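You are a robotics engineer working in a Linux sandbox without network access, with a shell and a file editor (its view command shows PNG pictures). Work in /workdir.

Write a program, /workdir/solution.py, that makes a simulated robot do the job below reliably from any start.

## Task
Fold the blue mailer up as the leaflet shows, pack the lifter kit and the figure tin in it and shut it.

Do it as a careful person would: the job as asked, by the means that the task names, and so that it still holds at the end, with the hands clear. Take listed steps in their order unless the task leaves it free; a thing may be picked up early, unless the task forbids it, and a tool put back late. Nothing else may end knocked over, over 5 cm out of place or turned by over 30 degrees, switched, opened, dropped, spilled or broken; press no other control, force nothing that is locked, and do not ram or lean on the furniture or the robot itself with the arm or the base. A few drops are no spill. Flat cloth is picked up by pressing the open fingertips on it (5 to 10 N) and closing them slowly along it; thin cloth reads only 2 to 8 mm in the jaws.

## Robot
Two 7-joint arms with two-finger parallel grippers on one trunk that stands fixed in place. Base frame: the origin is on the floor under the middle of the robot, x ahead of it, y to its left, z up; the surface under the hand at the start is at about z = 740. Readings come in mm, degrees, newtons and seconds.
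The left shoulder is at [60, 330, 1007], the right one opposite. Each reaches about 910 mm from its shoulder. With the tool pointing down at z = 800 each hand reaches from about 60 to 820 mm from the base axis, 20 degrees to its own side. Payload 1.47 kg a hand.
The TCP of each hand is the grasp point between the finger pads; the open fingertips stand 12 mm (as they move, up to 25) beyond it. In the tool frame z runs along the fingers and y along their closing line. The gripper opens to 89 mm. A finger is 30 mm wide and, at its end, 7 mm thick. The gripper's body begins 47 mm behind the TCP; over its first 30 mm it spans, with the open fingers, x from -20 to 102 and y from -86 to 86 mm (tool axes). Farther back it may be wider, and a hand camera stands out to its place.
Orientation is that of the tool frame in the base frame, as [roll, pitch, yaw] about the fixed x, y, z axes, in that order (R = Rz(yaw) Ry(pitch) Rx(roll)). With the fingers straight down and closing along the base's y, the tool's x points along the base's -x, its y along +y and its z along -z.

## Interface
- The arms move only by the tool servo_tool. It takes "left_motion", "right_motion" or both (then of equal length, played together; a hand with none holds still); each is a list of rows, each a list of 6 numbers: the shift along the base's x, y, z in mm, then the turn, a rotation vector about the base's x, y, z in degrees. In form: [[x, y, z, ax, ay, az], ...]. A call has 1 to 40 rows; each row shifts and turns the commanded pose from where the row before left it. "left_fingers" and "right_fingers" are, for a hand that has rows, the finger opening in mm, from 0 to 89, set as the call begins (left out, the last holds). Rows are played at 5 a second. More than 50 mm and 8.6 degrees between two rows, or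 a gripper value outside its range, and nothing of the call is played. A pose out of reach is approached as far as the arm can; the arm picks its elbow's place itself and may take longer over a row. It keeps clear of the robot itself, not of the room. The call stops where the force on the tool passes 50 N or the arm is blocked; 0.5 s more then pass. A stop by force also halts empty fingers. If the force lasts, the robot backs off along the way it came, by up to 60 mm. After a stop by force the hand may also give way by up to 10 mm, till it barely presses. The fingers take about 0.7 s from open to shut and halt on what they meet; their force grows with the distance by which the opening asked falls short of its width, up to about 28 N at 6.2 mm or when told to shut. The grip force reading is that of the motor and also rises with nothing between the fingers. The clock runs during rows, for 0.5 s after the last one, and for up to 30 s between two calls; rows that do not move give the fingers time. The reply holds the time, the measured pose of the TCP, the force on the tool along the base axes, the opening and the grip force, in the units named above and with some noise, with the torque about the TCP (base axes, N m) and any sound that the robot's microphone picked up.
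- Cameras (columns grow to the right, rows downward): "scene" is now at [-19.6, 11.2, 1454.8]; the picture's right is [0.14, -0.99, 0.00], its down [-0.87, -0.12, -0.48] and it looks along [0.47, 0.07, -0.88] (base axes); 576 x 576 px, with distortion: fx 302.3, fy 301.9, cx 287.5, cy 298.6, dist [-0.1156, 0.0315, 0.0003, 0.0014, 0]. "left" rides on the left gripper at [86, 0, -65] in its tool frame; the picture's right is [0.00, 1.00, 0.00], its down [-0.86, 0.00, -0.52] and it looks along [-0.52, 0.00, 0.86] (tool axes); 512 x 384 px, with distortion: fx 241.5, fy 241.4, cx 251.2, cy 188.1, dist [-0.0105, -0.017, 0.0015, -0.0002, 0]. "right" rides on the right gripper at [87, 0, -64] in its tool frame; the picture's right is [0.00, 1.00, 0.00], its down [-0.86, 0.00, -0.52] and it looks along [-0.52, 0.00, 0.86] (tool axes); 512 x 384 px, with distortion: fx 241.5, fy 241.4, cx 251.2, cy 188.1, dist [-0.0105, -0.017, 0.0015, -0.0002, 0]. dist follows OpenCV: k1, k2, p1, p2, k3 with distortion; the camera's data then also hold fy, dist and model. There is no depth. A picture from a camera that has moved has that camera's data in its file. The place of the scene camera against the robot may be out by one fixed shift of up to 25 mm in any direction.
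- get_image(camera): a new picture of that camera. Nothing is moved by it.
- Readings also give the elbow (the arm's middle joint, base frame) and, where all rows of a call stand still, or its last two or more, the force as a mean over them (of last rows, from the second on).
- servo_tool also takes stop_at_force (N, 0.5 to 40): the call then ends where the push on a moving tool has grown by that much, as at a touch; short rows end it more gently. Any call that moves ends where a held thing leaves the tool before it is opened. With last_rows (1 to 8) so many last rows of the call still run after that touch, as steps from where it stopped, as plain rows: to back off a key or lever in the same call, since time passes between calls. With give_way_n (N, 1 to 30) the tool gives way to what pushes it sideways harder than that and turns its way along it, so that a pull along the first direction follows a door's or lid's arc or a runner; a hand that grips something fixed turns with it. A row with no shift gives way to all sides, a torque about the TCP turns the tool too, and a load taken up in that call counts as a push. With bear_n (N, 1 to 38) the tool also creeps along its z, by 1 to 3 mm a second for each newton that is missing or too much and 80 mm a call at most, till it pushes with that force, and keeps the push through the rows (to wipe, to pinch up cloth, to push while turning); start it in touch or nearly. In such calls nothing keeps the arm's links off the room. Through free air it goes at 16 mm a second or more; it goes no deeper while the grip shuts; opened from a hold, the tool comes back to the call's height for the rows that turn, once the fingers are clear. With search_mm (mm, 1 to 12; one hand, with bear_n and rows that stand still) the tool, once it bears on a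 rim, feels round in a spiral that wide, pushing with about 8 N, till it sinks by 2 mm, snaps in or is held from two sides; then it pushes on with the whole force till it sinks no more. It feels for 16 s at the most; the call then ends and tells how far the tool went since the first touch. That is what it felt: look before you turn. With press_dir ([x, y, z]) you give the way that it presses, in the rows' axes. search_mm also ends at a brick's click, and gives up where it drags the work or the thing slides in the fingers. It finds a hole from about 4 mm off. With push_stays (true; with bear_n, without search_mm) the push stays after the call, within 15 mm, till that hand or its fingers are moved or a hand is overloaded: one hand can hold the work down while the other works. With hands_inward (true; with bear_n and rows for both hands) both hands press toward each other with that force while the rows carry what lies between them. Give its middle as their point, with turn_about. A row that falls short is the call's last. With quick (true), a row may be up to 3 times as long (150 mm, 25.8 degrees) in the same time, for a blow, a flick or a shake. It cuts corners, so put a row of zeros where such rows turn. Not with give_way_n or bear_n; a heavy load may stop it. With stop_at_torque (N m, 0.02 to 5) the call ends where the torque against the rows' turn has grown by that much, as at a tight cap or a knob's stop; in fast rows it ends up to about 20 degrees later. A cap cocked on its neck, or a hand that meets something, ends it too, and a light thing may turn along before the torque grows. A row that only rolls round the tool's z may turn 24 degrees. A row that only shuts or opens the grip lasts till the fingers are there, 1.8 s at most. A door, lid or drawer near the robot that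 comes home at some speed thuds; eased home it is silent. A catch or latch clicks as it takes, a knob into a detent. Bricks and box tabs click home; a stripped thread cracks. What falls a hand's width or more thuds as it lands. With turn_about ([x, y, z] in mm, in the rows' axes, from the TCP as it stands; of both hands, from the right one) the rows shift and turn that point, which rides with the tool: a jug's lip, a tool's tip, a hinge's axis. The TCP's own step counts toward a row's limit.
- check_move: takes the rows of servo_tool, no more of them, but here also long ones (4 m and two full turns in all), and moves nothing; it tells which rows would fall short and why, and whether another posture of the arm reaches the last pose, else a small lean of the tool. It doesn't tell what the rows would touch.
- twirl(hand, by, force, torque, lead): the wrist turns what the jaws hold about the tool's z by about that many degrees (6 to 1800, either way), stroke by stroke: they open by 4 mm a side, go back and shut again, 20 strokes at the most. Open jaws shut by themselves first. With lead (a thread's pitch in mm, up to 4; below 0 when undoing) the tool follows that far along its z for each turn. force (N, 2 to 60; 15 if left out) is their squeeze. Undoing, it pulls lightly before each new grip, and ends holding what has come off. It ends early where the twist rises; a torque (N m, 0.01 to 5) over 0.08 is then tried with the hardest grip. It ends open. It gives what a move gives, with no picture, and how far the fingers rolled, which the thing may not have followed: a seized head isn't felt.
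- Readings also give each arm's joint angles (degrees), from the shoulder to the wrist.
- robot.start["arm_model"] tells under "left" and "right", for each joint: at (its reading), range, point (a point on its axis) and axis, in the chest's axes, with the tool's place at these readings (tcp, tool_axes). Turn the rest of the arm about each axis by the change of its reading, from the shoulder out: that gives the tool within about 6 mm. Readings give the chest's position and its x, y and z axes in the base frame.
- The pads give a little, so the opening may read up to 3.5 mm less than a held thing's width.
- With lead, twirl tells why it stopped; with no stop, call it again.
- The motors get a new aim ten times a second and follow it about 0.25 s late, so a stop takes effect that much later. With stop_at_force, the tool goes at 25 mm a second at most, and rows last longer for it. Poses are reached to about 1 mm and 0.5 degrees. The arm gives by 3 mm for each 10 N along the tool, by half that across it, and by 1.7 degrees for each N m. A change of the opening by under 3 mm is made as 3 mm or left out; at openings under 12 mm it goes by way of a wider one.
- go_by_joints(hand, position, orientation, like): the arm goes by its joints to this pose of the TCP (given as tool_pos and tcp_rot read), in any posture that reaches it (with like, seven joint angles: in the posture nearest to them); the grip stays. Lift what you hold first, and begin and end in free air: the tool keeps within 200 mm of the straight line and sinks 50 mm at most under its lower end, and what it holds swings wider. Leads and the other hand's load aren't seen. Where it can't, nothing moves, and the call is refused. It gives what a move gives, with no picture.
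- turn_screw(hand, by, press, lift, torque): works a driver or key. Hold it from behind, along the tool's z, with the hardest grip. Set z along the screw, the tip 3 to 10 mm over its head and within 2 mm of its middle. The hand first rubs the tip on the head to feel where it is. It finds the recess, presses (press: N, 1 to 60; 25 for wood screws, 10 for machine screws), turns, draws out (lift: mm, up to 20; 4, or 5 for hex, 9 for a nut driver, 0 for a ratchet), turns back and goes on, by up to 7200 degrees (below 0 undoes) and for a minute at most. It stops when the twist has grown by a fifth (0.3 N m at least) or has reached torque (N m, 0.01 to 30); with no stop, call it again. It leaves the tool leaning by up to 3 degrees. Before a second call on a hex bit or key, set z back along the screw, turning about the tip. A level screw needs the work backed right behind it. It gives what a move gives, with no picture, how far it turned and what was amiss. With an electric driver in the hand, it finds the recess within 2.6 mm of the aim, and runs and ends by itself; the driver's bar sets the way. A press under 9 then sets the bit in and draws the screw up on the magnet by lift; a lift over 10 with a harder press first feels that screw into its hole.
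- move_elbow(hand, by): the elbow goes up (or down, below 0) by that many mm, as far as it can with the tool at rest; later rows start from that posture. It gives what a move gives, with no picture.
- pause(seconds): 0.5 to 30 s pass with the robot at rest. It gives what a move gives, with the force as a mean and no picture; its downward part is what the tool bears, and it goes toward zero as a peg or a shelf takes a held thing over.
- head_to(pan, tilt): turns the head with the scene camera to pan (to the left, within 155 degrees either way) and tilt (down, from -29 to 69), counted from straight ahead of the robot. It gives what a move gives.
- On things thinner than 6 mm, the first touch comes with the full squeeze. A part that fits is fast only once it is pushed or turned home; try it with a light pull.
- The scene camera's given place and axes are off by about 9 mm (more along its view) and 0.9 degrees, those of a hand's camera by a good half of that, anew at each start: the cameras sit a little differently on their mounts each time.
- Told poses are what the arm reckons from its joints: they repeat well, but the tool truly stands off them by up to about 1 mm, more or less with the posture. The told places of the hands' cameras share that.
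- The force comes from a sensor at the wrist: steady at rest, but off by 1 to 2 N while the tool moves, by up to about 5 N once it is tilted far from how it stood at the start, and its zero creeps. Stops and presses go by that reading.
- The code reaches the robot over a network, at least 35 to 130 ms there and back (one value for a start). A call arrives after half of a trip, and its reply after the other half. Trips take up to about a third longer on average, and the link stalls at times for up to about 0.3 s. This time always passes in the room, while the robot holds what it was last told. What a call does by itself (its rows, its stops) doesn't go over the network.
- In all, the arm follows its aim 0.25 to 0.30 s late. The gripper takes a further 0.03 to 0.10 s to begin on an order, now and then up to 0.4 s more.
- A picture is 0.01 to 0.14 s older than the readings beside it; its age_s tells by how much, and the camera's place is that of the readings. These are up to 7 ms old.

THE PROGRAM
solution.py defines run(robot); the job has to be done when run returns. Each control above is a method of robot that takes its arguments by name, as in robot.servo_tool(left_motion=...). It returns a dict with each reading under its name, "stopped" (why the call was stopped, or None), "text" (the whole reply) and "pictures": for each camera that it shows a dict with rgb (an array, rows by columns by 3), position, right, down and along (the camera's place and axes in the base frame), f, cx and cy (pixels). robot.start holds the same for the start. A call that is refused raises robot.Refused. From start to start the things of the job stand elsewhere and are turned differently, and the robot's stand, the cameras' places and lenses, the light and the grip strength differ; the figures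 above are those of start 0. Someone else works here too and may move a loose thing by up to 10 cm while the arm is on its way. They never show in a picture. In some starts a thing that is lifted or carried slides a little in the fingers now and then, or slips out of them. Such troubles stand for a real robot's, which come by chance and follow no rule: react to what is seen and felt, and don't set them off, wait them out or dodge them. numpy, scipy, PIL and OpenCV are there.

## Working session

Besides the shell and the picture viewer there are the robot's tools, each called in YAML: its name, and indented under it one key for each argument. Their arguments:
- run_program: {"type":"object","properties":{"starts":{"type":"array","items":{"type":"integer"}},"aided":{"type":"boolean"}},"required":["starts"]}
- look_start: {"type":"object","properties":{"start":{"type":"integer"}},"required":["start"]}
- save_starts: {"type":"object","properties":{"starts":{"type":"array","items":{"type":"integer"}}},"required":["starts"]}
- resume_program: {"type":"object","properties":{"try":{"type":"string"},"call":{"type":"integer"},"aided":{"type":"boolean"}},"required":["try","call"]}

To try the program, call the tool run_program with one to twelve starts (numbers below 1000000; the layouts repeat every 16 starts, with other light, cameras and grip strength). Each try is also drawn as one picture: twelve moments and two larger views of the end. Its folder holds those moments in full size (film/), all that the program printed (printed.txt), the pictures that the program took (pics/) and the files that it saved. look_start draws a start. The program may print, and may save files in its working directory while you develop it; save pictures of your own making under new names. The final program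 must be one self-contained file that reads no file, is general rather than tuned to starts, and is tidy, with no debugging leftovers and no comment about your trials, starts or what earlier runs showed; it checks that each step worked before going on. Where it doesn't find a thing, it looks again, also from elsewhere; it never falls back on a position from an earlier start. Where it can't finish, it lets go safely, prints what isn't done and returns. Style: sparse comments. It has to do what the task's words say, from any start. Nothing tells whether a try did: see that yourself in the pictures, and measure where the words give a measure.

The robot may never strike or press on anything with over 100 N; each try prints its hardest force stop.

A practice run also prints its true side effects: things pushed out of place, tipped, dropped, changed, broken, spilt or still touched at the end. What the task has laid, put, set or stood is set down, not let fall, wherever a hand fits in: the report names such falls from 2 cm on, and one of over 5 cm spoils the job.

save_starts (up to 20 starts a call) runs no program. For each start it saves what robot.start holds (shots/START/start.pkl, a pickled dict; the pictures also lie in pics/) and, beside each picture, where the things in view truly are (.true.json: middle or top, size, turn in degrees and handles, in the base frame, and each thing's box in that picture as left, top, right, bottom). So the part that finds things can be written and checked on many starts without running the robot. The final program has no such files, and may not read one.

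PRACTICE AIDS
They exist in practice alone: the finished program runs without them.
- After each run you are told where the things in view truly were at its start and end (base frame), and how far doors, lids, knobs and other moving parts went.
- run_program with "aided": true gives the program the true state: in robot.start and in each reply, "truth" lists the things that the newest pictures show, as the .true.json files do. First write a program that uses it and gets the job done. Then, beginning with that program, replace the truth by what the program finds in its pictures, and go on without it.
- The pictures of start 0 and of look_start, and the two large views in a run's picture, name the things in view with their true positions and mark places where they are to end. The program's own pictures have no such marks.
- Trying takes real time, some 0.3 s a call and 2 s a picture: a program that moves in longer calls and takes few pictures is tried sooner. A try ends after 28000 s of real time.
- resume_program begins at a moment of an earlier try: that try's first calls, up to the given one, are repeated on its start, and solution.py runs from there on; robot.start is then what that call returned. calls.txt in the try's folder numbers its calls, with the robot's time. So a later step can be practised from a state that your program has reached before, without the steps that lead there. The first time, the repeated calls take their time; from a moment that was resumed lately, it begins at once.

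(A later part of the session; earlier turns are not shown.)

```bash
cd /workdir; ls; wc -l src/*; cat src/a_head.py src/b_model.py
```

```text
build.sh
dev
pics
runs
shots
solution.py
src
src_v1
src_v2
src_v3
start0
  111 src/a_head.py
  237 src/b_eyes.py
  150 src/b_model.py
  131 src/c_arms.py
  591 src/d_steps.py
   79 src/z_dev.py
 1299 total
"""Folds the blue mailer, packs the lifter kit and the figure tin in it and shuts it.

Poses are (position, rotation) pairs in the mailer's frame: the origin lies on the table under
the middle of its floor, u runs toward the lid, v to the left, z up. A side is +1 (left) or -1.
"""
from collections import namedtuple

import cv2
import numpy as np
from scipy.optimize import least_squares
from scipy.spatial.transform import Rotation

U, V, Z = np.eye(3)
LEFT, RIGHT = 1, -1
HAND = {LEFT: "left", RIGHT: "right"}
TABLE = 740.0
SHOULDER, WRIST = np.array([60, 330, 1007.0]), 247
LEAN = 20
POSTURE = [-60, 40, 90, 130, -10, 55, -80]

# The mailer, mm: half the floor, then wall, lid and tuck flap from crease to crease.
DEPTH, WIDTH, WALL, LID, TUCK = 51.5, 88.2, 63.2, 99.6, 56.2
SKIN = 1.5
RIM = SKIN + WALL
GOODS = {"lifter kit": (100, 52, 19), "figure tin": (70, 44, 17)}

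# The table from above, in cells of 4 mm.
CELL, CORNER = 4, np.array([60, -640, 0])
GRID = CORNER + CELL * np.moveaxis(np.mgrid[:230, :330, :1], 0, -1)[:, :, 0]

Match = namedtuple("Match", "points gain panel offset merit against")


class Failed(Exception):
    pass


def require(condition, trouble):
    if not condition:
        raise Failed(trouble)


def sin(deg):
    return np.sin(np.radians(deg))


def cos(deg):
    return np.cos(np.radians(deg))


def vec(*parts):
    return np.array(parts, float)


def dot(a, b):
    return (a * b).sum(-1)


def unit(vectors):
    return vectors / (np.linalg.norm(vectors, axis=-1, keepdims=True) + 1e-9)


def sample(image, pixels):
    if not pixels.size:
        return np.zeros(pixels.shape[:2] + image.shape[2:])
    return cv2.remap(image, np.float32(pixels), None, cv2.INTER_LINEAR)


def depth_map(mask):
    """How far each cell lies inside the mask, in mm; below 0 outside."""
    return CELL * (cv2.distanceTransform(mask, cv2.DIST_L2, 5) - cv2.distanceTransform(1 - mask, cv2.DIST_L2, 5))


def read_map(depths, points):
    cells = np.clip(np.round((points - CORNER[:2]) / CELL).astype(int), 0, np.subtract(depths.shape, 1))
    return depths[cells[..., 0], cells[..., 1]]


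def turn(axis, deg):
    return Rotation.from_rotvec(np.radians(deg) * np.asarray(axis, float)).as_matrix()


def sweep(start, end, step):
    return np.linspace(start, end, max(1, int(np.ceil(abs(end - start) / step))) + 1)[1:]


def swing(pose, pivot, axis, deg):
    rotation = turn(axis, deg)
    return pivot + rotation @ (pose[0] - pivot), rotation @ pose[1]


def shifted(pose, *by):
    return pose[0] + vec(*by), pose[1]


def backed(pose, by):
    return pose[0] - by * pose[1][:, 2], pose[1]


def pointing(camera, side=0, back=0):
    """Fingers down, the camera toward `camera`, the wrist leant toward +v (side) and +u (back)."""
    x = camera / np.linalg.norm(camera)
    return turn(U, -side) @ turn(V, back) @ np.c_[x, np.cross(x, Z), -Z]


def tip(point, rotation, opening=0, finger=0, across=0, beyond=0):
    """The pose that puts the end of one finger (+1, -1), or the middle of both, at a point."""
    length = np.sqrt(55 ** 2 - (opening / 2 - 9) ** 2) - 29.9
    return vec(*point) - rotation @ vec(across, finger * opening / 2, length - beyond), rotation


def cut_out():
    """Per hinge: the panel it hangs on, the way outward and the flat outline, beginning at the crease."""
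    def mirrored(*half):
        return [(half[0][0], -half[0][1]), *half, *[(u, -v) for u, v in half[:0:-1]]]

    def strip(side, *half):
        return [(u, side * v) for v, u in mirrored(*half)]

    fold, end = DEPTH + WALL, DEPTH + WALL + LID
    notch = [(-fold + 11 * cos(a), 11 * sin(a)) for a in (90, 55, 20)]
    corner = [(end + TUCK - 18 + 18 * sin(a), 54 + 18 * cos(a)) for a in (0, 30, 60, 90)]
    panels = {"floor": (None, -U, mirrored((DEPTH, WIDTH), (-DEPTH, WIDTH))),
              "front": ("floor", -U, mirrored((-DEPTH, 85), (-fold, 85), *notch)),
              "back": (None, U, mirrored((DEPTH, 85), (fold, 85))),
              "lid": ("back", U, mirrored((fold, 77), (end, 77))),
              "tuck": ("lid", U, mirrored((end, 72), *corner))}
    ear = (111, 85), (54, 85), (54, 132.5), (96, 132.5), (111, 108)
    wing = (207, 77), (116, 77), (116, 82), (121, 102), (136, 121), (158, 132), (187, 132)
    for side in HAND:
        out = side * V
        panels["ear", side, -1] = "front", out, [(-u, side * v) for u, v in ear]
        panels["ear", side, 1] = "back", out, [(u, side * v) for u, v in ear]
        panels["wing", side] = "lid", out, [(u, side * v) for u, v in wing]
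        panels["outer", side] = "floor", out, strip(side, (WIDTH, 53), (151.6, 53))
        panels["top", side] = ("outer", side), out, strip(side, (151.6, 53), (158.2, 53))
        panels["inner", side] = ("top", side), out, strip(side, (158.2, 49), (219.5, 46))
    return panels


class Card:
    """The mailer as hinged panels, with points along their edges."""

    def __init__(self):
        panels = cut_out()
        self.names = list(panels)
        self.parents = [self.names.index(parent) if parent else -1 for parent, _, _ in panels.values()]
        self.axes = np.array([np.cross(out, Z) for _, out, _ in panels.values()])
        self.outlines = [np.c_[outline, np.full(len(outline), SKIN)] for _, _, outline in panels.values()]
        self.pivots = np.array([outline[0] for outline in self.outlines])
        self.carries = np.eye(len(panels) + 1)
        self.chart = np.full((1200, 1200), -1, np.int8)
        edges = []
        for k, outline in enumerate(self.outlines):
            self.carries[k] += self.carries[self.parents[k]] * (self.parents[k] >= 0)
            cv2.fillPoly(self.chart, [np.int32(np.round(outline[:, 1::-1] * 2 + 600))], k)
            way = np.sign(cv2.contourArea(np.float32(outline[:, :2]), True))
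            for a, b in zip(outline, np.roll(outline, -1, 0)):
                length = np.linalg.norm(b - a)
                count = max(1, round(length / 6))
                edges += [(k, *(a + (b - a) * (i + 0.5) / count), *(way * (b - a) / length)) for i in range(count)]
        edges = np.array(edges)
        self.panel, self.points, self.tangents = edges[:, 0].astype(int), edges[:, 1:4], edges[:, 4:]
        self.cut = self.panel_at(self.points + 0.8 * np.cross(self.tangents, Z)) < 0

    def panel_at(self, points):
        cell = np.clip(points[..., :2] * 2 + 600.5, 0, 1199).astype(int)
        return self.chart[cell[..., 0], cell[..., 1]]

    def fold(self, state):
        """The rotation and shift of each panel, for a state of x, y, yaw and the hinge angles."""
        turns = Rotation.from_rotvec(self.axes * state[3:, None], degrees=True).as_matrix()
        rotations, shifts = np.empty((len(turns) + 1, 3, 3)), np.empty((len(turns) + 1, 3))
        rotations[-1], shifts[-1] = turn(Z, state[2]), (*state[:2], TABLE)
        for k, (parent, pivot) in enumerate(zip(self.parents, self.pivots)):
            rotations[k] = rotations[parent] @ turns[k]
            shifts[k] = shifts[parent] + (rotations[parent] - rotations[k]) @ pivot
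        return rotations[:-1], shifts[:-1]

    def nearest(self, folded, eye, points):
        """Where the rays from the eye first meet card, with the points at 1."""
        rotations, shifts = folded
        start, rays = (eye - shifts)[:, None] @ rotations, (points - eye) @ rotations
        share = (SKIN - start[..., 2]) / (rays[..., 2] + 1e-9)
        hit = self.panel_at(start + share[..., None] * rays) == np.arange(len(shifts))[:, None]
        return np.where(hit & (share > 0), share, np.inf).min(0)

    def edges(self, folded, eye, margin):
        """The points where blue ends as seen from the eye: place, tangent, way out, panel and whether on the outline."""
        rotations, shifts = (part[self.panel] for part in folded)
        points = np.einsum("nij,nj->ni", rotations, self.points) + shifts
        tangents, normals = np.einsum("nij,nj->ni", rotations, self.tangents), rotations[:, :, 2]
        sight = unit(eye - points)
        facing = np.sign(dot(normals, sight))[:, None]
        out = unit(np.cross(tangents, sight)) * facing
        points += SKIN * np.where(self.cut[:, None], normals * facing, out)
        tan = self.cut & (dot(np.cross(tangents, normals), sight) > 0.13 * margin)
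        outline = np.isinf(self.nearest(folded, eye, points + margin * self.cut[:, None] * out))
        keep = np.flatnonzero((tan | outline) & (np.abs(dot(tangents, sight)) < 0.95))
        keep = keep[self.nearest(folded, eye, points[keep]) > 0.997]
        keep = keep[np.isfinite(self.nearest(folded, eye, points[keep] - margin * out[keep]))]
        return points[keep], tangents[keep], out[keep], self.panel[keep], outline[keep]


class View:
    """A picture. `mount` corrects its camera: a shift and a turn in its own axes, and how far edges bleed."""

    def __init__(self, camera, picture, mount, tint):
        self.camera, self.picture, self.mount = camera, picture, mount
        self.rgb = cv2.GaussianBlur(np.float32(picture["rgb"]), (0, 0), 0.7)
        red, green, blue = np.moveaxis(self.rgb, 2, 0)
        self.tint = (red + green + 4) / (2 * blue + 4)
        self.layers = np.dstack([(red + green) / 2 - tint * blue, self.tint < tint + 0.18, red > 1.35 * blue + 10])
        self.layers = np.float32(self.layers)

    def pose(self):
        axes = np.array([self.picture[name] for name in ("right", "down", "along")]).T
        return self.picture["position"] + axes @ self.mount[:3], axes @ turn(self.mount[3:6], 1)

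    def project(self, points):
        eye, axes = self.pose()
        x, y, z = np.moveaxis((points - eye) @ axes, -1, 0)
        x, y = np.clip([x, y] / np.maximum(z, 1), -1.6, 1.6)
        k1, k2, p1, p2, k3 = self.picture["dist"]
        square = x * x + y * y
        gain = 1 + square * (k1 + square * (k2 + square * k3)) + 2 * (p1 * y + p2 * x)
        return np.stack([self.picture["f"] * (x * gain + p2 * square) + self.picture["cx"],
                         self.picture["fy"] * (y * gain + p1 * square) + self.picture["cy"]], -1)

    def rays(self, pixels):
        picture = self.picture
        lens = np.array([[picture["f"], 0, picture["cx"]], [0, picture["fy"], picture["cy"]], [0, 0, 1]])
        flat = cv2.undistortPoints(pixels[:, None], lens, vec(*picture["dist"]))[:, 0]
        return np.c_[flat, np.ones(len(flat))] @ self.pose()[1].T

    def from_above(self, image):
        return sample(image, self.project(GRID + TABLE * Z))

    def match(self, card, folded, reach):
        """Seeks each edge of the model within `reach` pixels; a point is against the model if its colours are wrong."""
        eye = self.pose()[0]
        margin = 2.2 * np.linalg.norm(eye - folded[1][0]) / self.picture["f"]
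        points, tangents, out, panel, outline = card.edges(folded, eye, margin)
        pixels = self.project(points)
        across = unit(self.project(points + tangents) - pixels) @ [[0, 1], [-1, 0]]
        gain = dot(self.project(points + out) - pixels, across)
        across *= np.sign(gain)[:, None]
        steps = np.arange(-reach - 2.5, reach + 2.6, 0.5)
        line = pixels[:, None] + steps[:, None] * across[:, None]
        pale, blue, wood = np.moveaxis(sample(self.layers, line), -1, 0)
        rise = pale[:, 6:-2] - pale[:, 2:-6]
        middle, before, after = rise[:, 1:-1], rise[:, :-2], rise[:, 2:]
        peak = (middle >= before) & (middle > after) & (middle > 7) & (blue[:, :-10] > 0.5)
        offsets = steps[5:-5] + 0.25 * (after - before) / np.maximum(2 * middle - before - after, 1e-6) - self.mount[6]
        merit = peak * np.minimum(middle / 25, 1) / (1 + (2 * offsets / reach) ** 2)
        best = np.arange(len(points)), merit.argmax(1)
        centre = len(steps) // 2
        against = (wood[:, centre - 5] > 0.5) | outline & (blue[:, centre + 5] > 0.5)
        return Match(points, out * np.abs(gain)[:, None], panel, offsets[best] * peak[best], merit[best], against)
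```

```bash
cd /workdir; cat src/c_arms.py
```

```text
class Arms:
    """Plays paths of poses given in the mailer's frame."""

    def __init__(self, robot):
        self.robot = robot
        self.reply = robot.start
        self.origin, self.axes = vec(0, 0, TABLE), np.eye(3)
        self.aim = {side: self.measured(side) for side in HAND}
        self.clicked = False

    def measured(self, side):
        angles = self.reply[HAND[side] + "_tcp_rot"]
        return (vec(*self.reply[HAND[side] + "_tool_pos"]),
                Rotation.from_euler("xyz", angles, degrees=True).as_matrix())

    def settle(self, *sides):
        self.aim.update({side: self.measured(side) for side in sides})

    def local(self, pose):
        return self.axes.T @ (pose[0] - self.origin), self.axes.T @ pose[1]

    def pose(self, side):
        return self.local(self.aim[side])

    def position(self, side):
        return self.local(self.measured(side))[0]

    def force(self, side):
        return self.axes.T @ self.reply[HAND[side] + "_ft_force"]

    def opening(self, side):
        return self.reply[HAND[side] + "_gripper_width"]

    def holds_card(self, side):
        return 1.5 < self.opening(side) < 5.5

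    def rows(self, paths, step):
        rows = {side: [] for side in paths}
        for k in range(max(map(len, paths.values()))):
            legs = {}
            for side, path in paths.items():
                position, rotation = path[min(k, len(path) - 1)]
                old, new = self.aim[side], (self.origin + self.axes @ position, self.axes @ rotation)
                legs[side] = np.r_[new[0] - old[0], Rotation.from_matrix(new[1] @ old[1].T).as_rotvec(degrees=True)]
                self.aim[side] = new
            size = max(max(np.linalg.norm(leg[:3]) / step, np.linalg.norm(leg[3:]) / 8) for leg in legs.values())
            count = max(1, int(np.ceil(size - 1e-6)))
            for side, leg in legs.items():
                rows[side] += [(leg / count).tolist()] * count
        return rows

    def play(self, paths, fingers=None, step=40, slack=15, **options):
        """Returns whether the paths were played to their end, or False after a touch that was asked for."""
        rows, short = self.rows(paths, step), False
        options.update({HAND[side] + "_fingers": float(width) for side, width in (fingers or {}).items()})
        for first in range(0, max(map(len, rows.values())), 40):
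            motion = {HAND[side] + "_motion": part[first:first + 40] for side, part in rows.items()}
            self.reply = self.robot.servo_tool(**motion, **options)
            self.clicked |= "click" in str(self.reply.get("heard"))
            short |= "out of reach" in self.reply["text"]
            if self.reply["stopped"]:
                break
        stopped = self.reply["stopped"]
        gap = max(np.linalg.norm(self.measured(side)[0] - self.aim[side][0]) for side in paths)
        if stopped or short or "bear_n" in options:
            self.settle(*paths)
        if stopped and not (fingers if "left the tool" in stopped else "stop_at_force" in options):
            raise Failed(stopped)
        if short and not stopped and gap > slack:
            raise Failed("a pose is out of the arm's reach")
        return not stopped

    def move(self, side, path, fingers=None, **options):
        return self.play({side: path}, None if fingers is None else {side: fingers}, **options)

    def nudge(self, side, *by, **options):
        return self.move(side, [shifted(self.pose(side), *by)], **options)

    def travel(self, paths, fingers=None):
        """A move that ends in free air, where the measured pose is the commanded one."""
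        self.play(paths, fingers, slack=60)
        self.settle(*paths)

    def fly(self, side, path, fingers=None):
        self.travel({side: path}, None if fingers is None else {side: fingers})

    def posture(self, side, pose, elbow):
        """Joint angles for a pose, with the upper arm leant outward by about `elbow` degrees."""
        model = self.robot.start["arm_model"][HAND[side]]
        position, rotation = self.origin + self.axes @ pose[0] - self.robot.start["chest position"], self.axes @ pose[1]

        def misses(joints):
            axes, shift, points = np.eye(3), np.zeros(3), []
            for point, axis, angle in zip(np.array(model["point"]), model["axis"], joints - model["at"]):
                points.append(shift + axes @ point)
                axes = axes @ turn(unit(vec(*axis)), angle)
                shift = points[-1] - axes @ point
            return np.r_[shift + axes @ model["tcp"] - position,
                         200 * (axes @ np.transpose(model["tool_axes"]) - rotation).ravel(),
                         30 * (unit(points[3] - points[0]) - (0, side * sin(elbow), cos(elbow)))]

        lowest, highest = np.transpose(model["range"]) + [[8], [-8]]
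        lowest[1:3] = 15
        return least_squares(misses, POSTURE, bounds=(lowest, highest)).x

    def swing_to(self, side, pose, elbow):
        """Goes through free air by the joints, since rows would let the elbow drift."""
        angles = Rotation.from_matrix(self.axes @ pose[1]).as_euler("xyz", degrees=True)
        try:
            self.reply = self.robot.go_by_joints(hand=HAND[side], position=(self.origin + self.axes @ pose[0]).tolist(),
                                                 orientation=angles.tolist(), like=self.posture(side, pose, elbow).tolist())
        except self.robot.Refused:
            return self.fly(side, [pose])
        self.settle(side)
        require(not self.reply["stopped"], self.reply["stopped"])

    def grip(self, side, width):
        self.move(side, [self.pose(side)] * 4, width)
        return self.opening(side)

    def touch(self, side, depth, force=2):
        """Goes down slowly; returns whether it met something."""
        return not self.nudge(side, 0, 0, -depth, step=1.5, stop_at_force=force)

    def bear(self, side, force):
        self.nudge(side, 0, 0, 0, bear_n=force, push_stays=True, press_dir=[0, 0, -1])

    def wait(self, seconds):
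        self.reply = self.robot.pause(seconds=seconds)
```

```bash
cd /workdir; cat src/d_steps.py
```

```text
def park_pose(side):
    """In the base frame, clear of the scene camera's view."""
    return vec(400, 390 * side, TABLE + 320), pointing(-side * V - U / 2, 15 * side)


def rest_pose(side, middle):
    """In the base frame, with the mailer in the hand camera's view."""
    return vec(np.clip(middle[0] - 20, 345, 430), middle[1] + 200 * side, TABLE + 260), pointing(-side * V, 55 * side)


def survey_poses(side, middle):
    """In the base frame, three views of the flat mailer from different sides."""
    for camera, sideways, back in (-U - side * V / 3, 10, 0), (U - side * V / 2, 10, -15), (-side * V, 31, 0):
        rotation = pointing(camera, side * sideways, back)
        position = middle + vec(20, 0, 0) - rotation @ (vec(86, 0, -65) + 300 * vec(-0.52, 0, 0.86))
        stretch = (position - WRIST * rotation[:, 2] - SHOULDER * (1, side, 1)) * (1, 1, 0)
        yield position - stretch * max(0, 1 - 540 / np.linalg.norm(stretch)), rotation


def slanted(side, lean=45):
    """Fingers down and inward. The tool is rolled, or the wrist's limit would force the elbow far out."""
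    return pointing(turn(Z, 0.7 * lean * side) @ -U, lean * side)


def ready_pose(side):
    return vec(-24, 220 * side, 190), slanted(side)


def front_grip(angle, sink=0):
    """Holds the front wall, folded to an angle."""
    pivot = vec(-DEPTH, 0, SKIN - sink)
    return swing((pivot + vec(0, -30 - LEAN / 3, 59.4), pointing(V, -LEAN)), pivot, V, angle - 90)


def floor_grip(floor):
    """Holds the front wall while the floor is raised about the back crease."""
    pose = front_grip(np.interp(floor, [45, 80, 96], [90, 80, 72]))
    return shifted(pose, 2 * DEPTH * (1 - cos(floor)), 0, 2 * DEPTH * sin(floor))


def wall_grip(side, lean, front=90, v=40):
    """Holds the upright front wall from one side, out of the other hand's way."""
    pose = vec(-DEPTH, v * side, 60), pointing(-side * V, lean * side)
    return swing(pose, vec(-DEPTH, 0, SKIN), V, front - 90)


def tuck_grip(side, back=90, lid=0, tuck=0):
    pose = vec(DEPTH, 35 * side, 216), pointing(-side * V, 30 * side)
    pose = swing(pose, vec(DEPTH, 0, RIM + LID), V, -tuck)
    pose = swing(pose, vec(DEPTH, 0, RIM), V, -lid)
    return swing(pose, vec(DEPTH, 0, SKIN), V, 90 - back)


def flap_push(side, root, toward, angle, radius, gap=0):
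    """A shut finger against a flap that swings on an upright crease, from sideways to `toward` u."""
    along = vec(toward * sin(angle), side * cos(angle), 0)
    normal = vec(-toward * cos(angle), side * sin(angle), 0)
    offset = SKIN + np.abs(normal @ slanted(side)) @ (15, 4.6, 0) + gap
    return tip(root + radius * along + offset * normal, slanted(side))


def lid_point(lid, back_from_tuck, gap=0):
    """A point on the lid's outer face."""
    along, normal = vec(-sin(lid), 0, cos(lid)), vec(cos(lid), 0, sin(lid))
    return vec(DEPTH, -15, RIM) + (LID - back_from_tuck) * along + (SKIN + gap) * normal


def lid_push(lid, back_from_tuck, opening, tilt=0, gap=0):
    """The rear finger of the open jaws on the lid."""
    rotation = turn(V, -tilt) @ pointing(V)
    return tip(lid_point(lid, back_from_tuck, gap), rotation, opening, np.sign(rotation[0, 1]))


def lid_wedge(lid, tuck):
    """One fingertip on the lid and one on the tuck flap: the pose and the opening."""
    along, normal = vec(-sin(lid + tuck), 0, cos(lid + tuck)), vec(cos(lid + tuck), 0, sin(lid + tuck))
    span = lid_point(lid, 38) - (lid_point(lid, 0, -SKIN) + 30 * along + SKIN * normal)
    opening = np.linalg.norm(span)
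    return lid_push(lid, 38, opening, np.degrees(np.arctan2(span[2], span[0]))), opening


class Job:
    def __init__(self, robot):
        self.robot, self.arms, self.eyes = robot, Arms(robot), Eyes(robot)
        self.angles = self.eyes.angles
        self.attempt, self.holder, self.laden = 0, None, False

    def look(self, *hinges):
        if not self.eyes.track(hinges):
            raise Failed("the mailer is not to be seen")
        self.arms.origin, self.arms.axes = self.eyes.frame()

    def confirm(self, *hinges):
        before = self.eyes.place
        self.look(*hinges)
        require(np.abs(self.eyes.place - before).max() < 12, "the mailer has moved")

    def park(self, *sides):
        for side in sides:
            self.arms.swing_to(side, self.arms.local(park_pose(side)), 35)

    def rest(self, ways):
        """Takes hands by the given ways to where their cameras see the mailer."""
        arms = self.arms
        arms.play({side: way or [arms.pose(side)] for side, way in ways.items()}, slack=np.inf)
        for side in ways:
            arms.swing_to(side, arms.local(rest_pose(side, arms.origin)), 35 if side == LEFT else 60)
        arms.travel({side: [arms.pose(side)] for side in ways}, dict.fromkeys(ways, 89))

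    def get_ready(self, side):
        self.arms.swing_to(side, ready_pose(side), 25 if side == LEFT else 55)

    def pin(self, side, point, rotation, force):
        arms = self.arms
        arms.fly(side, [tip(point + 30 * Z, rotation), tip(point + 11 * Z, rotation)], 0)
        require(arms.touch(side, 16), "the card is not under the finger")
        arms.bear(side, force)
        self.confirm("back")

    def pinch(self, side, where, opening, *hinges):
        arms = self.arms
        arms.fly(side, [shifted(backed(where(), 70), 0, 0, 20), backed(where(), 55)], opening)
        self.confirm(*hinges)
        arms.move(side, [backed(where(), 45), where()])
        arms.grip(side, 0)
        require(arms.holds_card(side), "the card is not in the jaws")

    def let_go(self, side, opening):
        self.arms.grip(side, opening)
        self.holder = None if side == self.holder else self.holder
        away = backed(self.arms.pose(side), 70)
        self.rest({side: [away, (vec(min(away[0][0], 50), 170 * side, 270), away[1])]})

    def retreat(self):
        """Sets down what the hand carries, lets go of everything and draws both hands back."""
        arms = self.arms
        arms.settle(*HAND)
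        if self.laden and arms.opening(RIGHT) > 30:
            arms.touch(RIGHT, 100, 3)
        self.laden = False
        for side in RIGHT, LEFT:
            if np.linalg.norm(arms.aim[side][0] - rest_pose(side, arms.origin)[0]) > 20:
                self.let_go(side, min(arms.opening(side) + 20, 89))

    def take_stock(self):
        loose = [name for name in self.angles if name not in self.eyes.fixed]
        if not self.eyes.track(loose):
            self.park(LEFT, RIGHT)
            self.look(*loose)
        self.gather()

    def gather(self):
        self.arms.origin, self.arms.axes = self.eyes.frame()
        self.rest({LEFT: [], RIGHT: []})
        self.look()

    def survey(self):
        arms = self.arms
        arms.travel({side: [arms.local(park_pose(side))] for side in HAND}, dict.fromkeys(HAND, 89))
        self.park(LEFT, RIGHT)
        for _ in range(3):
            self.eyes.find_blank()
            for side in HAND:
                for pose in survey_poses(side, self.eyes.frame()[0]):
                    arms.fly(side, [arms.local(pose)])
                    self.eyes.collect(HAND[side])
                self.park(side)
            self.eyes.collect("scene")
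            if self.eyes.calibrate():
                self.eyes.map_table()
                return self.gather()
        raise Failed("the cameras do not agree on the mailer")

    def slide_to(self, side, goal):
        """Slides the mailer over the table by its front wall, first away from the goods."""
        arms, held, start = self.arms, self.arms.pose(side), self.eyes.place
        aside = start + np.r_[arms.axes[:2, 1] * 20, 0]
        path = []
        for place in [aside] + [aside + (goal - aside) * k for k in sweep(0, 1, 0.1)]:
            axes = turn(Z, place[2])
            path.append(arms.local((vec(*place[:2], arms.origin[2]) + axes @ held[0], axes @ held[1])))
        arms.move(side, path, step=15)
        self.eyes.place = goal
        self.confirm("back")

    def front_edge(self):
        """How far and how steeply the front edge stands from the back crease."""
        floor, wall = self.angles["floor"], self.angles["floor"] + self.angles["front"]
        out, up = 2 * DEPTH * cos(floor) + WALL * cos(wall), 2 * DEPTH * sin(floor) + WALL * sin(wall)
        return np.hypot(out, up), np.degrees(np.arctan2(up, out))

    def pry_front_edge(self):
        """Lifts the front edge by friction on the side of a fingertip, so that it stays a little off the table."""
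        arms, rotation, reach = self.arms, turn(V, 3) @ pointing(V), self.front_edge()[0]
        above = tip((DEPTH - reach + 15, -30, 9), rotation)
        arms.fly(RIGHT, [shifted(above, 0, 0, 30), above], 0)
        require(arms.touch(RIGHT, 12), "the front wall is not under the finger")
        start = shifted(above, -26, 0, arms.position(RIGHT)[2] - above[0][2] + 1)
        arms.fly(RIGHT, [shifted(start, 26, 0, 10), shifted(start, 0, 0, 10), start])
        if not arms.touch(RIGHT, 6.5, 1.5):
            arms.nudge(RIGHT, 0, 0, start[0][2] - 3.3 - arms.position(RIGHT)[2])
        slack = arms.force(RIGHT)[0]
        arms.nudge(RIGHT, 8, 0, 0, step=2)
        for _ in range(6):
            if slack - arms.force(RIGHT)[0] > 4:
                break
            arms.nudge(RIGHT, 2, 0, 0, step=1)
        foot = arms.pose(RIGHT)
        arms.move(RIGHT, [shifted(foot, reach * (1 - cos(a)) + 1.2 * np.sqrt(a), 0, reach * sin(a))
                          for a in np.r_[0.3, 0.7, 1.2, 2:36]], step=8)
        arms.fly(RIGHT, [shifted(arms.pose(RIGHT), -12, 0, 0), shifted(arms.pose(RIGHT), -30, 0, 0)])

    def lift_front_edge(self):
        """Raises the floor about the back crease with one finger under the front edge, then grips the front wall."""
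        arms, (reach, start) = self.arms, self.front_edge()
        start = max(start, 7)

        def under(angle):
            lean = np.interp(angle, [7, 50], [14, LEAN])
            rotation = turn(V, np.interp(angle, [50, 80], [-20, -10])) @ pointing(V, -lean)
            point = DEPTH - (reach - 3) * cos(angle), -32, SKIN + reach * sin(angle)
            return tip(point, rotation, 60, -1, beyond=np.interp(angle, [7, 40, 80], [14, 11, 24]))

        arms.move(RIGHT, [shifted(under(start), -15, 0, 50), shifted(under(start), -15, 0, 0), under(start)], 60)
        arms.move(RIGHT, [under(a) for a in sweep(start, 80, 3)])
        arms.move(RIGHT, [floor_grip(80)] * 4, 0, step=8)
        require(arms.holds_card(RIGHT), "the front wall is not in the jaws")

    def raise_front_wall(self):
        """Takes the flat front wall by its faces and lowers the floor again, which leaves the wall upright."""
        arms, leaning = self.arms, pointing(U, 40, 15)
        arms.swing_to(LEFT, (vec(85, 30, 120), leaning), 30)
        arms.swing_to(RIGHT, (vec(-100, -50, 130), pointing(V, -10)), 40)
        self.confirm()
        self.angles.update(floor=self.angles["floor"] + self.angles["back"], back=0)
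        self.pin(LEFT, vec(92, -20, 0), leaning, 20)
        for _ in range(3):
            if self.front_edge()[1] < 4:
                self.pry_front_edge()
                self.confirm("floor", "front")
        require(self.front_edge()[1] >= 4, "the front edge does not come up")
        self.lift_front_edge()
        arms.move(RIGHT, [floor_grip(a) for a in sweep(80, 96, 4)])
        arms.wait(4)
        arms.move(RIGHT, [floor_grip(a) for a in sweep(96, 50, 4)])
        self.rest({LEFT: [shifted(arms.pose(LEFT), 0, 20, 40), (vec(85, 170, 190), pointing(U, 40))]})
        arms.move(RIGHT, [floor_grip(a) for a in sweep(50, 0, 5)])
        self.angles.update(floor=0, front=90, back=44)

    def fold_front_wall(self):
        arms = self.arms
        if self.angles["front"] < 45:
            self.raise_front_wall()
        else:
            self.pinch(RIGHT, lambda: front_grip(self.angles["front"]), 40, "front")
            arms.move(RIGHT, [front_grip(a) for a in sweep(self.angles["front"], 90, 4)])
            self.angles["front"] = 90
        self.look("back")
        self.slide_to(RIGHT, self.eyes.clear_place(flat=True))
        over = 147 + 2 * self.attempt
        arms.move(RIGHT, [front_grip(a, np.interp(a, [138, 147], [0, 4]))
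                          for a in np.r_[sweep(90, 138, 4), sweep(138, over, 2)]])
        arms.wait(4 + 3 * self.attempt)
        arms.move(RIGHT, [front_grip(a) for a in sweep(over, 87, 6)])
        self.let_go(RIGHT, 40)
        self.angles["front"] = 86
        self.look("floor", "front", "back")
        require(self.angles["front"] > 74, "the front wall does not stay up")

    def fold_back_wall(self):
        arms, leaning = self.arms, pointing(-U, -40)

        def behind(angle, radius=200):
            point = (DEPTH + radius * cos(angle) + SKIN * sin(angle), -20,
                     SKIN + radius * sin(angle) - SKIN * cos(angle))
            return tip(point, pointing(-U, 20, np.interp(radius, [60, 200], [15, 0])), across=15)

        def beyond(height=None):
            now = self.angles["back"] + 0.7 * self.angles["lid"]
            end = DEPTH + (WALL + LID + TUCK) * cos(now) + 12
            return tip((end, -20, height or 205 * sin(max(now - 15, 10))), pointing(-U, 20), across=15)

        self.angles.update(floor=0, back=self.angles["back"] + self.angles["floor"])
        inward = [behind(a, r) for a, r in zip(np.linspace(132, 140, 8), np.linspace(200, 55, 8))]
        arms.travel({RIGHT: [(vec(-10, -170, 110), leaning)],
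                     LEFT: [(vec(120, 150, 260), pointing(-U - V, 30)), beyond(230)]}, {LEFT: 0, RIGHT: 0})
        self.pin(RIGHT, vec(0, -138, 0), leaning, 18)
        start = max(self.angles["back"] + 0.7 * self.angles["lid"] - 15, 10)
        arms.move(LEFT, [beyond()] + [behind(a, np.interp(a, [15, 40], [205, 200])) for a in sweep(start, 132, 4)]
                  + inward + [behind(a, 55) for a in sweep(140, 149 + 2 * self.attempt, 3)])
        arms.wait(4 + 3 * self.attempt)
        arms.move(LEFT, inward[::-1] + [behind(a) for a in sweep(132, 75, 8)])
        self.rest({LEFT: [(vec(140, 60, 290), pointing(-U, 20)), (vec(100, 220, 290), pointing(-U - V, 30))],
                   RIGHT: [shifted(arms.pose(RIGHT), 0, -10, 40), ready_pose(RIGHT)]})
        self.angles["back"] = 80
        self.look("front", "back")
        require(self.angles["back"] > 70, "the back wall does not stay up")
        self.angles["floor"] = 0
        self.eyes.fixed.add("floor")

    def fold_flap(self, side, root, toward, radii, over):
        def pushing(angle, gap=0):
            radius = np.interp(angle, [0, 60, 90, 137], radii)
            return flap_push(side, root, toward, angle, radius, gap)

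        arms, start = self.arms, pushing(0, 14)
        self.get_ready(side)
        arms.fly(side, [shifted(start, 0, 70 * side, 50), shifted(start, 0, 40 * side, 0)], 0)
        arms.move(side, [start])
        arms.move(side, [pushing(a) for a in np.r_[0, sweep(0, over + 4 * self.attempt, 6)]], step=8)
        arms.wait(3 + 2 * self.attempt)
        arms.fly(side, [pushing(a) for a in sweep(over, 84, 12)]
                 + [shifted(pushing(84), 0, 60 * side, 35), ready_pose(side)])

    def fold_ears(self, side):
        ears, lean = (("ear", side, 1), ("ear", side, -1)), 45 if side == LEFT else 30
        self.pinch(-side, lambda: wall_grip(-side, lean, self.angles["front"]), 55, "front")
        self.arms.move(-side, [wall_grip(-side, lean)], step=4)
        self.angles["front"] = 90
        self.look("back")
        if side == RIGHT:
            self.park(RIGHT)
            for name in GOODS:
                self.eyes.find_good(name, ["scene"])
            self.slide_to(LEFT, self.eyes.clear_place(flat=False))
            self.rest({RIGHT: []})
        for ear, over in zip(ears, (163, 154)):
            if self.angles[ear] < 76:
                self.fold_flap(side, vec(ear[2] * DEPTH, side * 85, 15), -ear[2], [36, 28, 32, 43], over)
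                self.angles[ear] = 85
        self.rest({side: []})
        self.let_go(-side, 50)
        self.look("front", "back", *ears)
        require(min(self.angles[ear] for ear in ears) >= 76, f"the {HAND[side]} ears do not stay in")

    def hold_tuck(self, side):
        def now(share=1):
            back, lid, tuck = (self.angles[name] for name in ("back", "lid", "tuck"))
            return tuck_grip(side, 90 + share * (back - 90), share * lid, share * tuck)

        if self.holder == side:
            return
        if self.holder:
            self.let_go(self.holder, 70)
            self.look("lid")
        self.pinch(side, now, 70)
        self.holder = side
        self.arms.move(side, [now(share) for share in sweep(1, 0, 0.2)])
        self.angles.update(back=90, lid=0, tuck=0)
        self.look()

    def roll_side(self, side):
        """Raises a side wall and rolls its inner wall over the ears; the other hand holds the tuck flap."""
        arms, leaning, upright = self.arms, slanted(side), pointing(-U)
        strips = [(name, side) for name in ("outer", "top", "inner")]

        def at(v, z, rotation, opening=0, finger=0):
            return tip((-24, side * v, z), rotation, opening, finger)

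        def raising(angle, opening=0):
            return at(WIDTH + 113 * cos(angle) + 5 * sin(angle),
                      SKIN + 113 * sin(angle) - 5 * cos(angle) * min(1, angle / 45), leaning, opening, -side)

        def rolling(angle):
            radius, gap = np.interp(angle, [90, 180], [50, 42]), np.interp(angle, [90, 180], [SKIN, 3])
            rotation = slanted(side, np.interp(angle, [90, 170], [45, 0]))
            return at(WIDTH + radius * cos(angle) + gap * sin(angle),
                      RIM + radius * sin(angle) - gap * cos(angle), rotation, 50, -side)

        self.hold_tuck(-side)
        held, steep = arms.pose(-side), slanted(side, 30)
        pivot, roll = (WIDTH, 6.5) if ("outer", -side) in self.eyes.fixed else (220, 4.5)
        self.get_ready(side)
        arms.fly(side, [at(236, 60, steep)], 0)
        arms.play({side: [at(236, 12, steep)], -side: [swing(held, vec(0, -side * pivot, 0), U, side * roll)]}, step=15)
        arms.move(side, [at(218, 11, slanted(side, 42)), at(200, 12, leaning)], step=15)
        arms.move(-side, [shifted(held, 0, 0, -2)], step=5)
        arms.move(side, [raising(a) for a in sweep(5, 75, 4)])
        arms.move(side, [raising(75, w) for w in (17, 34, 50)] + [raising(a, 50) for a in sweep(75, 84, 3)], 50)
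        arms.move(side, [rolling(a) for a in sweep(80, 180, 4)])
        arms.clicked = False
        arms.move(side, [at(v, z, upright, 50) for v, z in ((71, 40), (75, 30), (85, 20), (85, 10))], step=4)
        for attempt in range(3):
            if attempt:
                arms.move(side, [at(85, 80, upright, 50)] * 3 + [at(85, 10, upright, 50)], 50, step=10)
            for v, width in ((83, 28), (83, 16), (85, 0)):
                arms.move(side, [at(v, 10, upright, 50)] * 4, width)
            require(7.5 < arms.opening(side) < 12, f"the {HAND[side]} wall is not between the jaws")
            arms.grip(side, 40)
            arms.fly(side, [at(85, 80, upright, 40)])
            arms.grip(side, 0)
            arms.move(side, [shifted(at(85, 71, upright), 8 * attempt, 0, 0)])
            arms.nudge(side, 0, 0, -11 - attempt, step=1.5)
            arms.fly(side, [at(85, 85, upright)])
            if arms.clicked:
                break
        self.rest({side: [at(85, 110, upright), (vec(-24, 230 * side, 200), upright)]})
        arms.move(-side, [held])
        locked = strips + [("ear", side, 1), ("ear", side, -1)]
        self.angles.update(dict.fromkeys(locked + ["front", "back"], 90))
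        self.look(strips[0])
        require(arms.clicked and self.angles[strips[0]] > 80, f"the {HAND[side]} wall does not click home")
        locked += ["front", "back"] * (("outer", -side) in self.eyes.fixed)
        self.angles.update(dict.fromkeys(locked, 90))
        self.eyes.fixed.update(locked)

    def fold_wing(self, side):
        wing = "wing", side
        self.hold_tuck(-side)
        self.fold_flap(side, vec(DEPTH, side * 77, 122), -1, [42, 32, 36, 43], 159)
        self.rest({side: []})
        self.angles[wing] = 89
        self.look(wing)
        require(self.angles[wing] > 81, f"the {HAND[side]} wing does not stay in")

    def lay_lid_back(self):
        """Bends the tuck flap in and the lid back, so that a hand fits into the box."""
        def bend(*stages):
            arms.move(RIGHT, [tuck_grip(RIGHT, 90, *angles) for start, end in zip(stages, stages[1:])
                              for angles in np.linspace(start, end, 2 + int(np.abs(np.subtract(start, end)).max() / 4))])

        arms = self.arms
        self.pinch(LEFT, lambda: wall_grip(LEFT, 15, v=25), 30)
        if self.holder != RIGHT:
            self.pinch(RIGHT, lambda: tuck_grip(RIGHT, 90, self.angles["lid"], self.angles["tuck"]), 50, "lid", "tuck")
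        bend((self.angles["lid"], self.angles["tuck"]), (-85, 85), (-103, 135))
        arms.wait(4 + 3 * self.attempt)
        bend((-103, 135), (-47, 72))
        self.let_go(RIGHT, 50)
        self.let_go(LEFT, 25)
        self.angles.update(lid=-49, tuck=73)
        self.look("lid", "tuck")
        require(self.angles["lid"] < -36 and self.angles["tuck"] > 58, "the lid does not stay back")

    def where_is(self, name):
        """The middle of the thing's underside and the way to hold it."""
        foot, heading = self.eyes.goods[name]
        heading = (heading + 45) % 180 - 45
        return self.arms.local((foot, pointing(vec(cos(heading), sin(heading), 0))))

    def seek(self, name):
        self.park(RIGHT)
        for pan, tilt in (12, 60), (-25, 55), (-50, 55):
            self.robot.head_to(pan=pan, tilt=tilt)
            if self.eyes.find_good(name, ["scene", "right", "left"]):
                break
        else:
            self.eyes.goods[name] = None
        self.robot.head_to(pan=12, tilt=60)
        require(self.eyes.goods[name], f"the {name} is not to be seen")

    def pick(self, name):
        arms, (_, width, height) = self.arms, GOODS[name]
        if self.attempt or not self.eyes.goods[name]:
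            self.seek(name)
        foot, rotation = self.where_is(name)
        for hover in 170, 65, 65, 65:
            arms.fly(RIGHT, [tip(foot + hover * Z, rotation)], width + 16)
            require(self.eyes.find_good(name, ["right"]), f"the {name} is not where it was")
            before, (foot, fresh) = foot, self.where_is(name)
            rotation = fresh if hover > 100 or fresh[:, 0] @ rotation[:, 0] > 0 else turn(Z, 180) @ fresh
            if hover < 100 and np.linalg.norm((foot - before)[:2]) < 5:
                break
        grasp = tip(foot + (height - 10) * Z, rotation, width)
        arms.move(RIGHT, [shifted(grasp, 0, 0, 25)])
        require(arms.move(RIGHT, [grasp], step=5, stop_at_force=6), f"the fingers do not fit round the {name}")
        require(abs(arms.grip(RIGHT, width - 5) - width) < 3.5, f"the {name} is not in the jaws")

    def put_in(self, name, floor):
        arms, (_, width, height) = self.arms, GOODS[name]
        square, lift = pointing(V), height - 10
        (u, v, _), rotation = arms.pose(RIGHT)
        way = [((u, v, 36), rotation), ((-30, min(v, -185), 36), square), ((-30, -175, 36), square),
               ((-30, -160, 80), square), ((-30, -10, 80), square), ((0, 0, 76), square), ((0, 0, floor + 18), square)]
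        self.laden = True
        arms.move(RIGHT, [tip(point + lift * Z, turned, width) for point, turned in way], step=20)
        require(abs(arms.opening(RIGHT) - width) < 3.5, f"the {name} has slipped out")
        arms.move(RIGHT, [tip((0, 0, max(18, floor + lift - 2)), square, width)], step=2, stop_at_force=3)
        arms.grip(RIGHT, width + 5)
        self.laden = False
        arms.move(RIGHT, [tip((0, 0, 80), square, width)], step=20)
        self.rest({RIGHT: [tip((-30, -10, 110), square), (vec(-30, -10, 200), square)]})

    def lies_in_box(self, name, floor):
        if not self.eyes.find_good(name, ["right", "left", "scene"], floor):
            return False
        foot, rotation = self.where_is(name)
        span = np.abs(rotation[:2, :2]) @ GOODS[name][:2] / 2
        return (np.abs(foot[:2] - (5, 0)) + span < (48, 76)).all() and foot[2] < floor + 12

    def pack(self, name, floor):
        if self.attempt and self.lies_in_box(name, floor):
            return
        self.pick(name)
        self.put_in(name, floor)
        self.look()
        require(self.lies_in_box(name, floor), f"the {name} is not in the box")

    def hold_corner(self):
        """Presses on the left wall, with its outer edge nested between the fingertips."""
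        arms, rotation = self.arms, pointing(U, 60)

        def at(v, z):
            return tip((0, v, z), rotation, 10, np.sign(rotation[2, 1]))

        arms.fly(LEFT, [at(200, 180), at(150, 110), at(100, RIM + 4)], 10)
        arms.move(LEFT, [at(82.7, RIM + 4)], step=4)
        require(arms.touch(LEFT, 7), "the left wall is not under the finger")
        arms.bear(LEFT, 15)
        arms.wait(1)
        self.confirm("lid", "tuck")

    def bring_lid_over(self):
        def behind(lid, gap=0):
            point = lid_point(lid, 15) if lid > 0 else lid_point(lid, 0, -SKIN) + vec(2 + gap, 0, -15)
            return tip(point, pointing(-U, -25), across=15)

        arms, lid = self.arms, min(self.angles["lid"], 0)
        start = behind(lid, 14)
        arms.fly(RIGHT, [(vec(40, -150, 260), pointing(V - U)), (vec(*start[0][:2], 250), start[1]), start], 0)
        arms.move(RIGHT, [behind(a) for a in sweep(lid - 3, 76, 4)])
        arms.wait(3 + 2 * self.attempt)
        self.rest({RIGHT: [behind(a) for a in sweep(76, 15, 8)] + [shifted(behind(15), 0, 0, 70)]})
        self.angles["lid"] = 31
        self.look("lid", "tuck")
        require(self.angles["lid"] > 18, "the lid does not come over")

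    def tuck_in(self):
        """Bends the tuck flap under between two fingertips and presses the lid down; returns its height."""
        arms, lid = self.arms, min(self.angles["lid"], 40)
        start = lid_push(lid, 22, 80, gap=9)
        arms.fly(RIGHT, [shifted(start, 0, -60, 80), shifted(start, 0, 0, 50), start], 80)
        arms.move(RIGHT, [lid_push(lid + (48 - lid) * k, 22 + 16 * k, 80, -14 * k) for k in sweep(0, 1, 0.15)])
        for tuck in (68, 85, 102, 118):
            pose, opening = lid_wedge(48, tuck)
            arms.move(RIGHT, [pose] * 2, opening)
        arms.move(RIGHT, [lid_wedge(a, 118)[0] for a in sweep(48, 68, 2)])
        pose, opening = lid_wedge(69, 100)
        arms.move(RIGHT, [pose] * 2, opening)
        arms.move(RIGHT, [lid_push(71, 38, 60)] * 2, 60)
        down = arms.move(RIGHT, [lid_push(a, 38, 60, -5) for a in sweep(71, 90, 2)], stop_at_force=10)
        arms.nudge(RIGHT, 0, 0, 28)
        if down or arms.position(RIGHT)[2] < 125:
            arms.fly(RIGHT, [tip((-38, 0, RIM + 22), pointing(V))] * 3 + [tip((-38, 0, RIM + 12), pointing(V))], 0)
            arms.touch(RIGHT, 16, 6)
            arms.wait(2)
        return arms.position(RIGHT)[2] - 24.5

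    def shut(self):
        arms = self.arms
        self.hold_corner()
        if self.angles["lid"] <= 18:
            self.bring_lid_over()
        height = self.tuck_in()
        self.rest({RIGHT: [shifted(arms.pose(RIGHT), 0, 0, 60), (vec(-30, -150, 220), pointing(V))]})
        self.rest({LEFT: [shifted(arms.pose(LEFT), 0, 15, 20), shifted(arms.pose(LEFT), 0, 90, 100)]})
        self.angles.update(lid=91, tuck=89)
        self.look("lid")
        require(height < RIM + 3 and self.angles["lid"] > 80, "the lid is not shut")

    def insist(self, step, *arguments):
        """Runs a step; after trouble it lets go, measures the mailer anew and tries again."""
        for self.attempt in range(4):
            try:
                if self.attempt:
                    self.retreat()
                    self.take_stock()
                return step(*arguments)
            except (Failed, self.robot.Refused) as trouble:
                print("Trouble:", trouble)
        self.retreat()
        raise Failed("it has not worked in four attempts")

    def work(self):
        steps = [("front wall", self.fold_front_wall), ("back wall", self.fold_back_wall),
                 ("right ears", self.fold_ears, RIGHT), ("left ears", self.fold_ears, LEFT),
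                 ("left wall", self.roll_side, LEFT), ("right wall", self.roll_side, RIGHT),
                 ("right wing", self.fold_wing, RIGHT), ("left wing", self.fold_wing, LEFT),
                 ("tuck flap", self.lay_lid_back), ("packing the kit", self.pack, "lifter kit", 3),
                 ("packing the tin", self.pack, "figure tin", 22), ("shutting the lid", self.shut)]
        try:
            self.survey()
            while steps:
                self.insist(*steps[0][1:])
                steps.pop(0)
        except (Failed, self.robot.Refused) as trouble:
            print(f"Not done ({trouble}):", ", ".join(step[0] for step in steps))


def run(robot):
    Job(robot).work()
```

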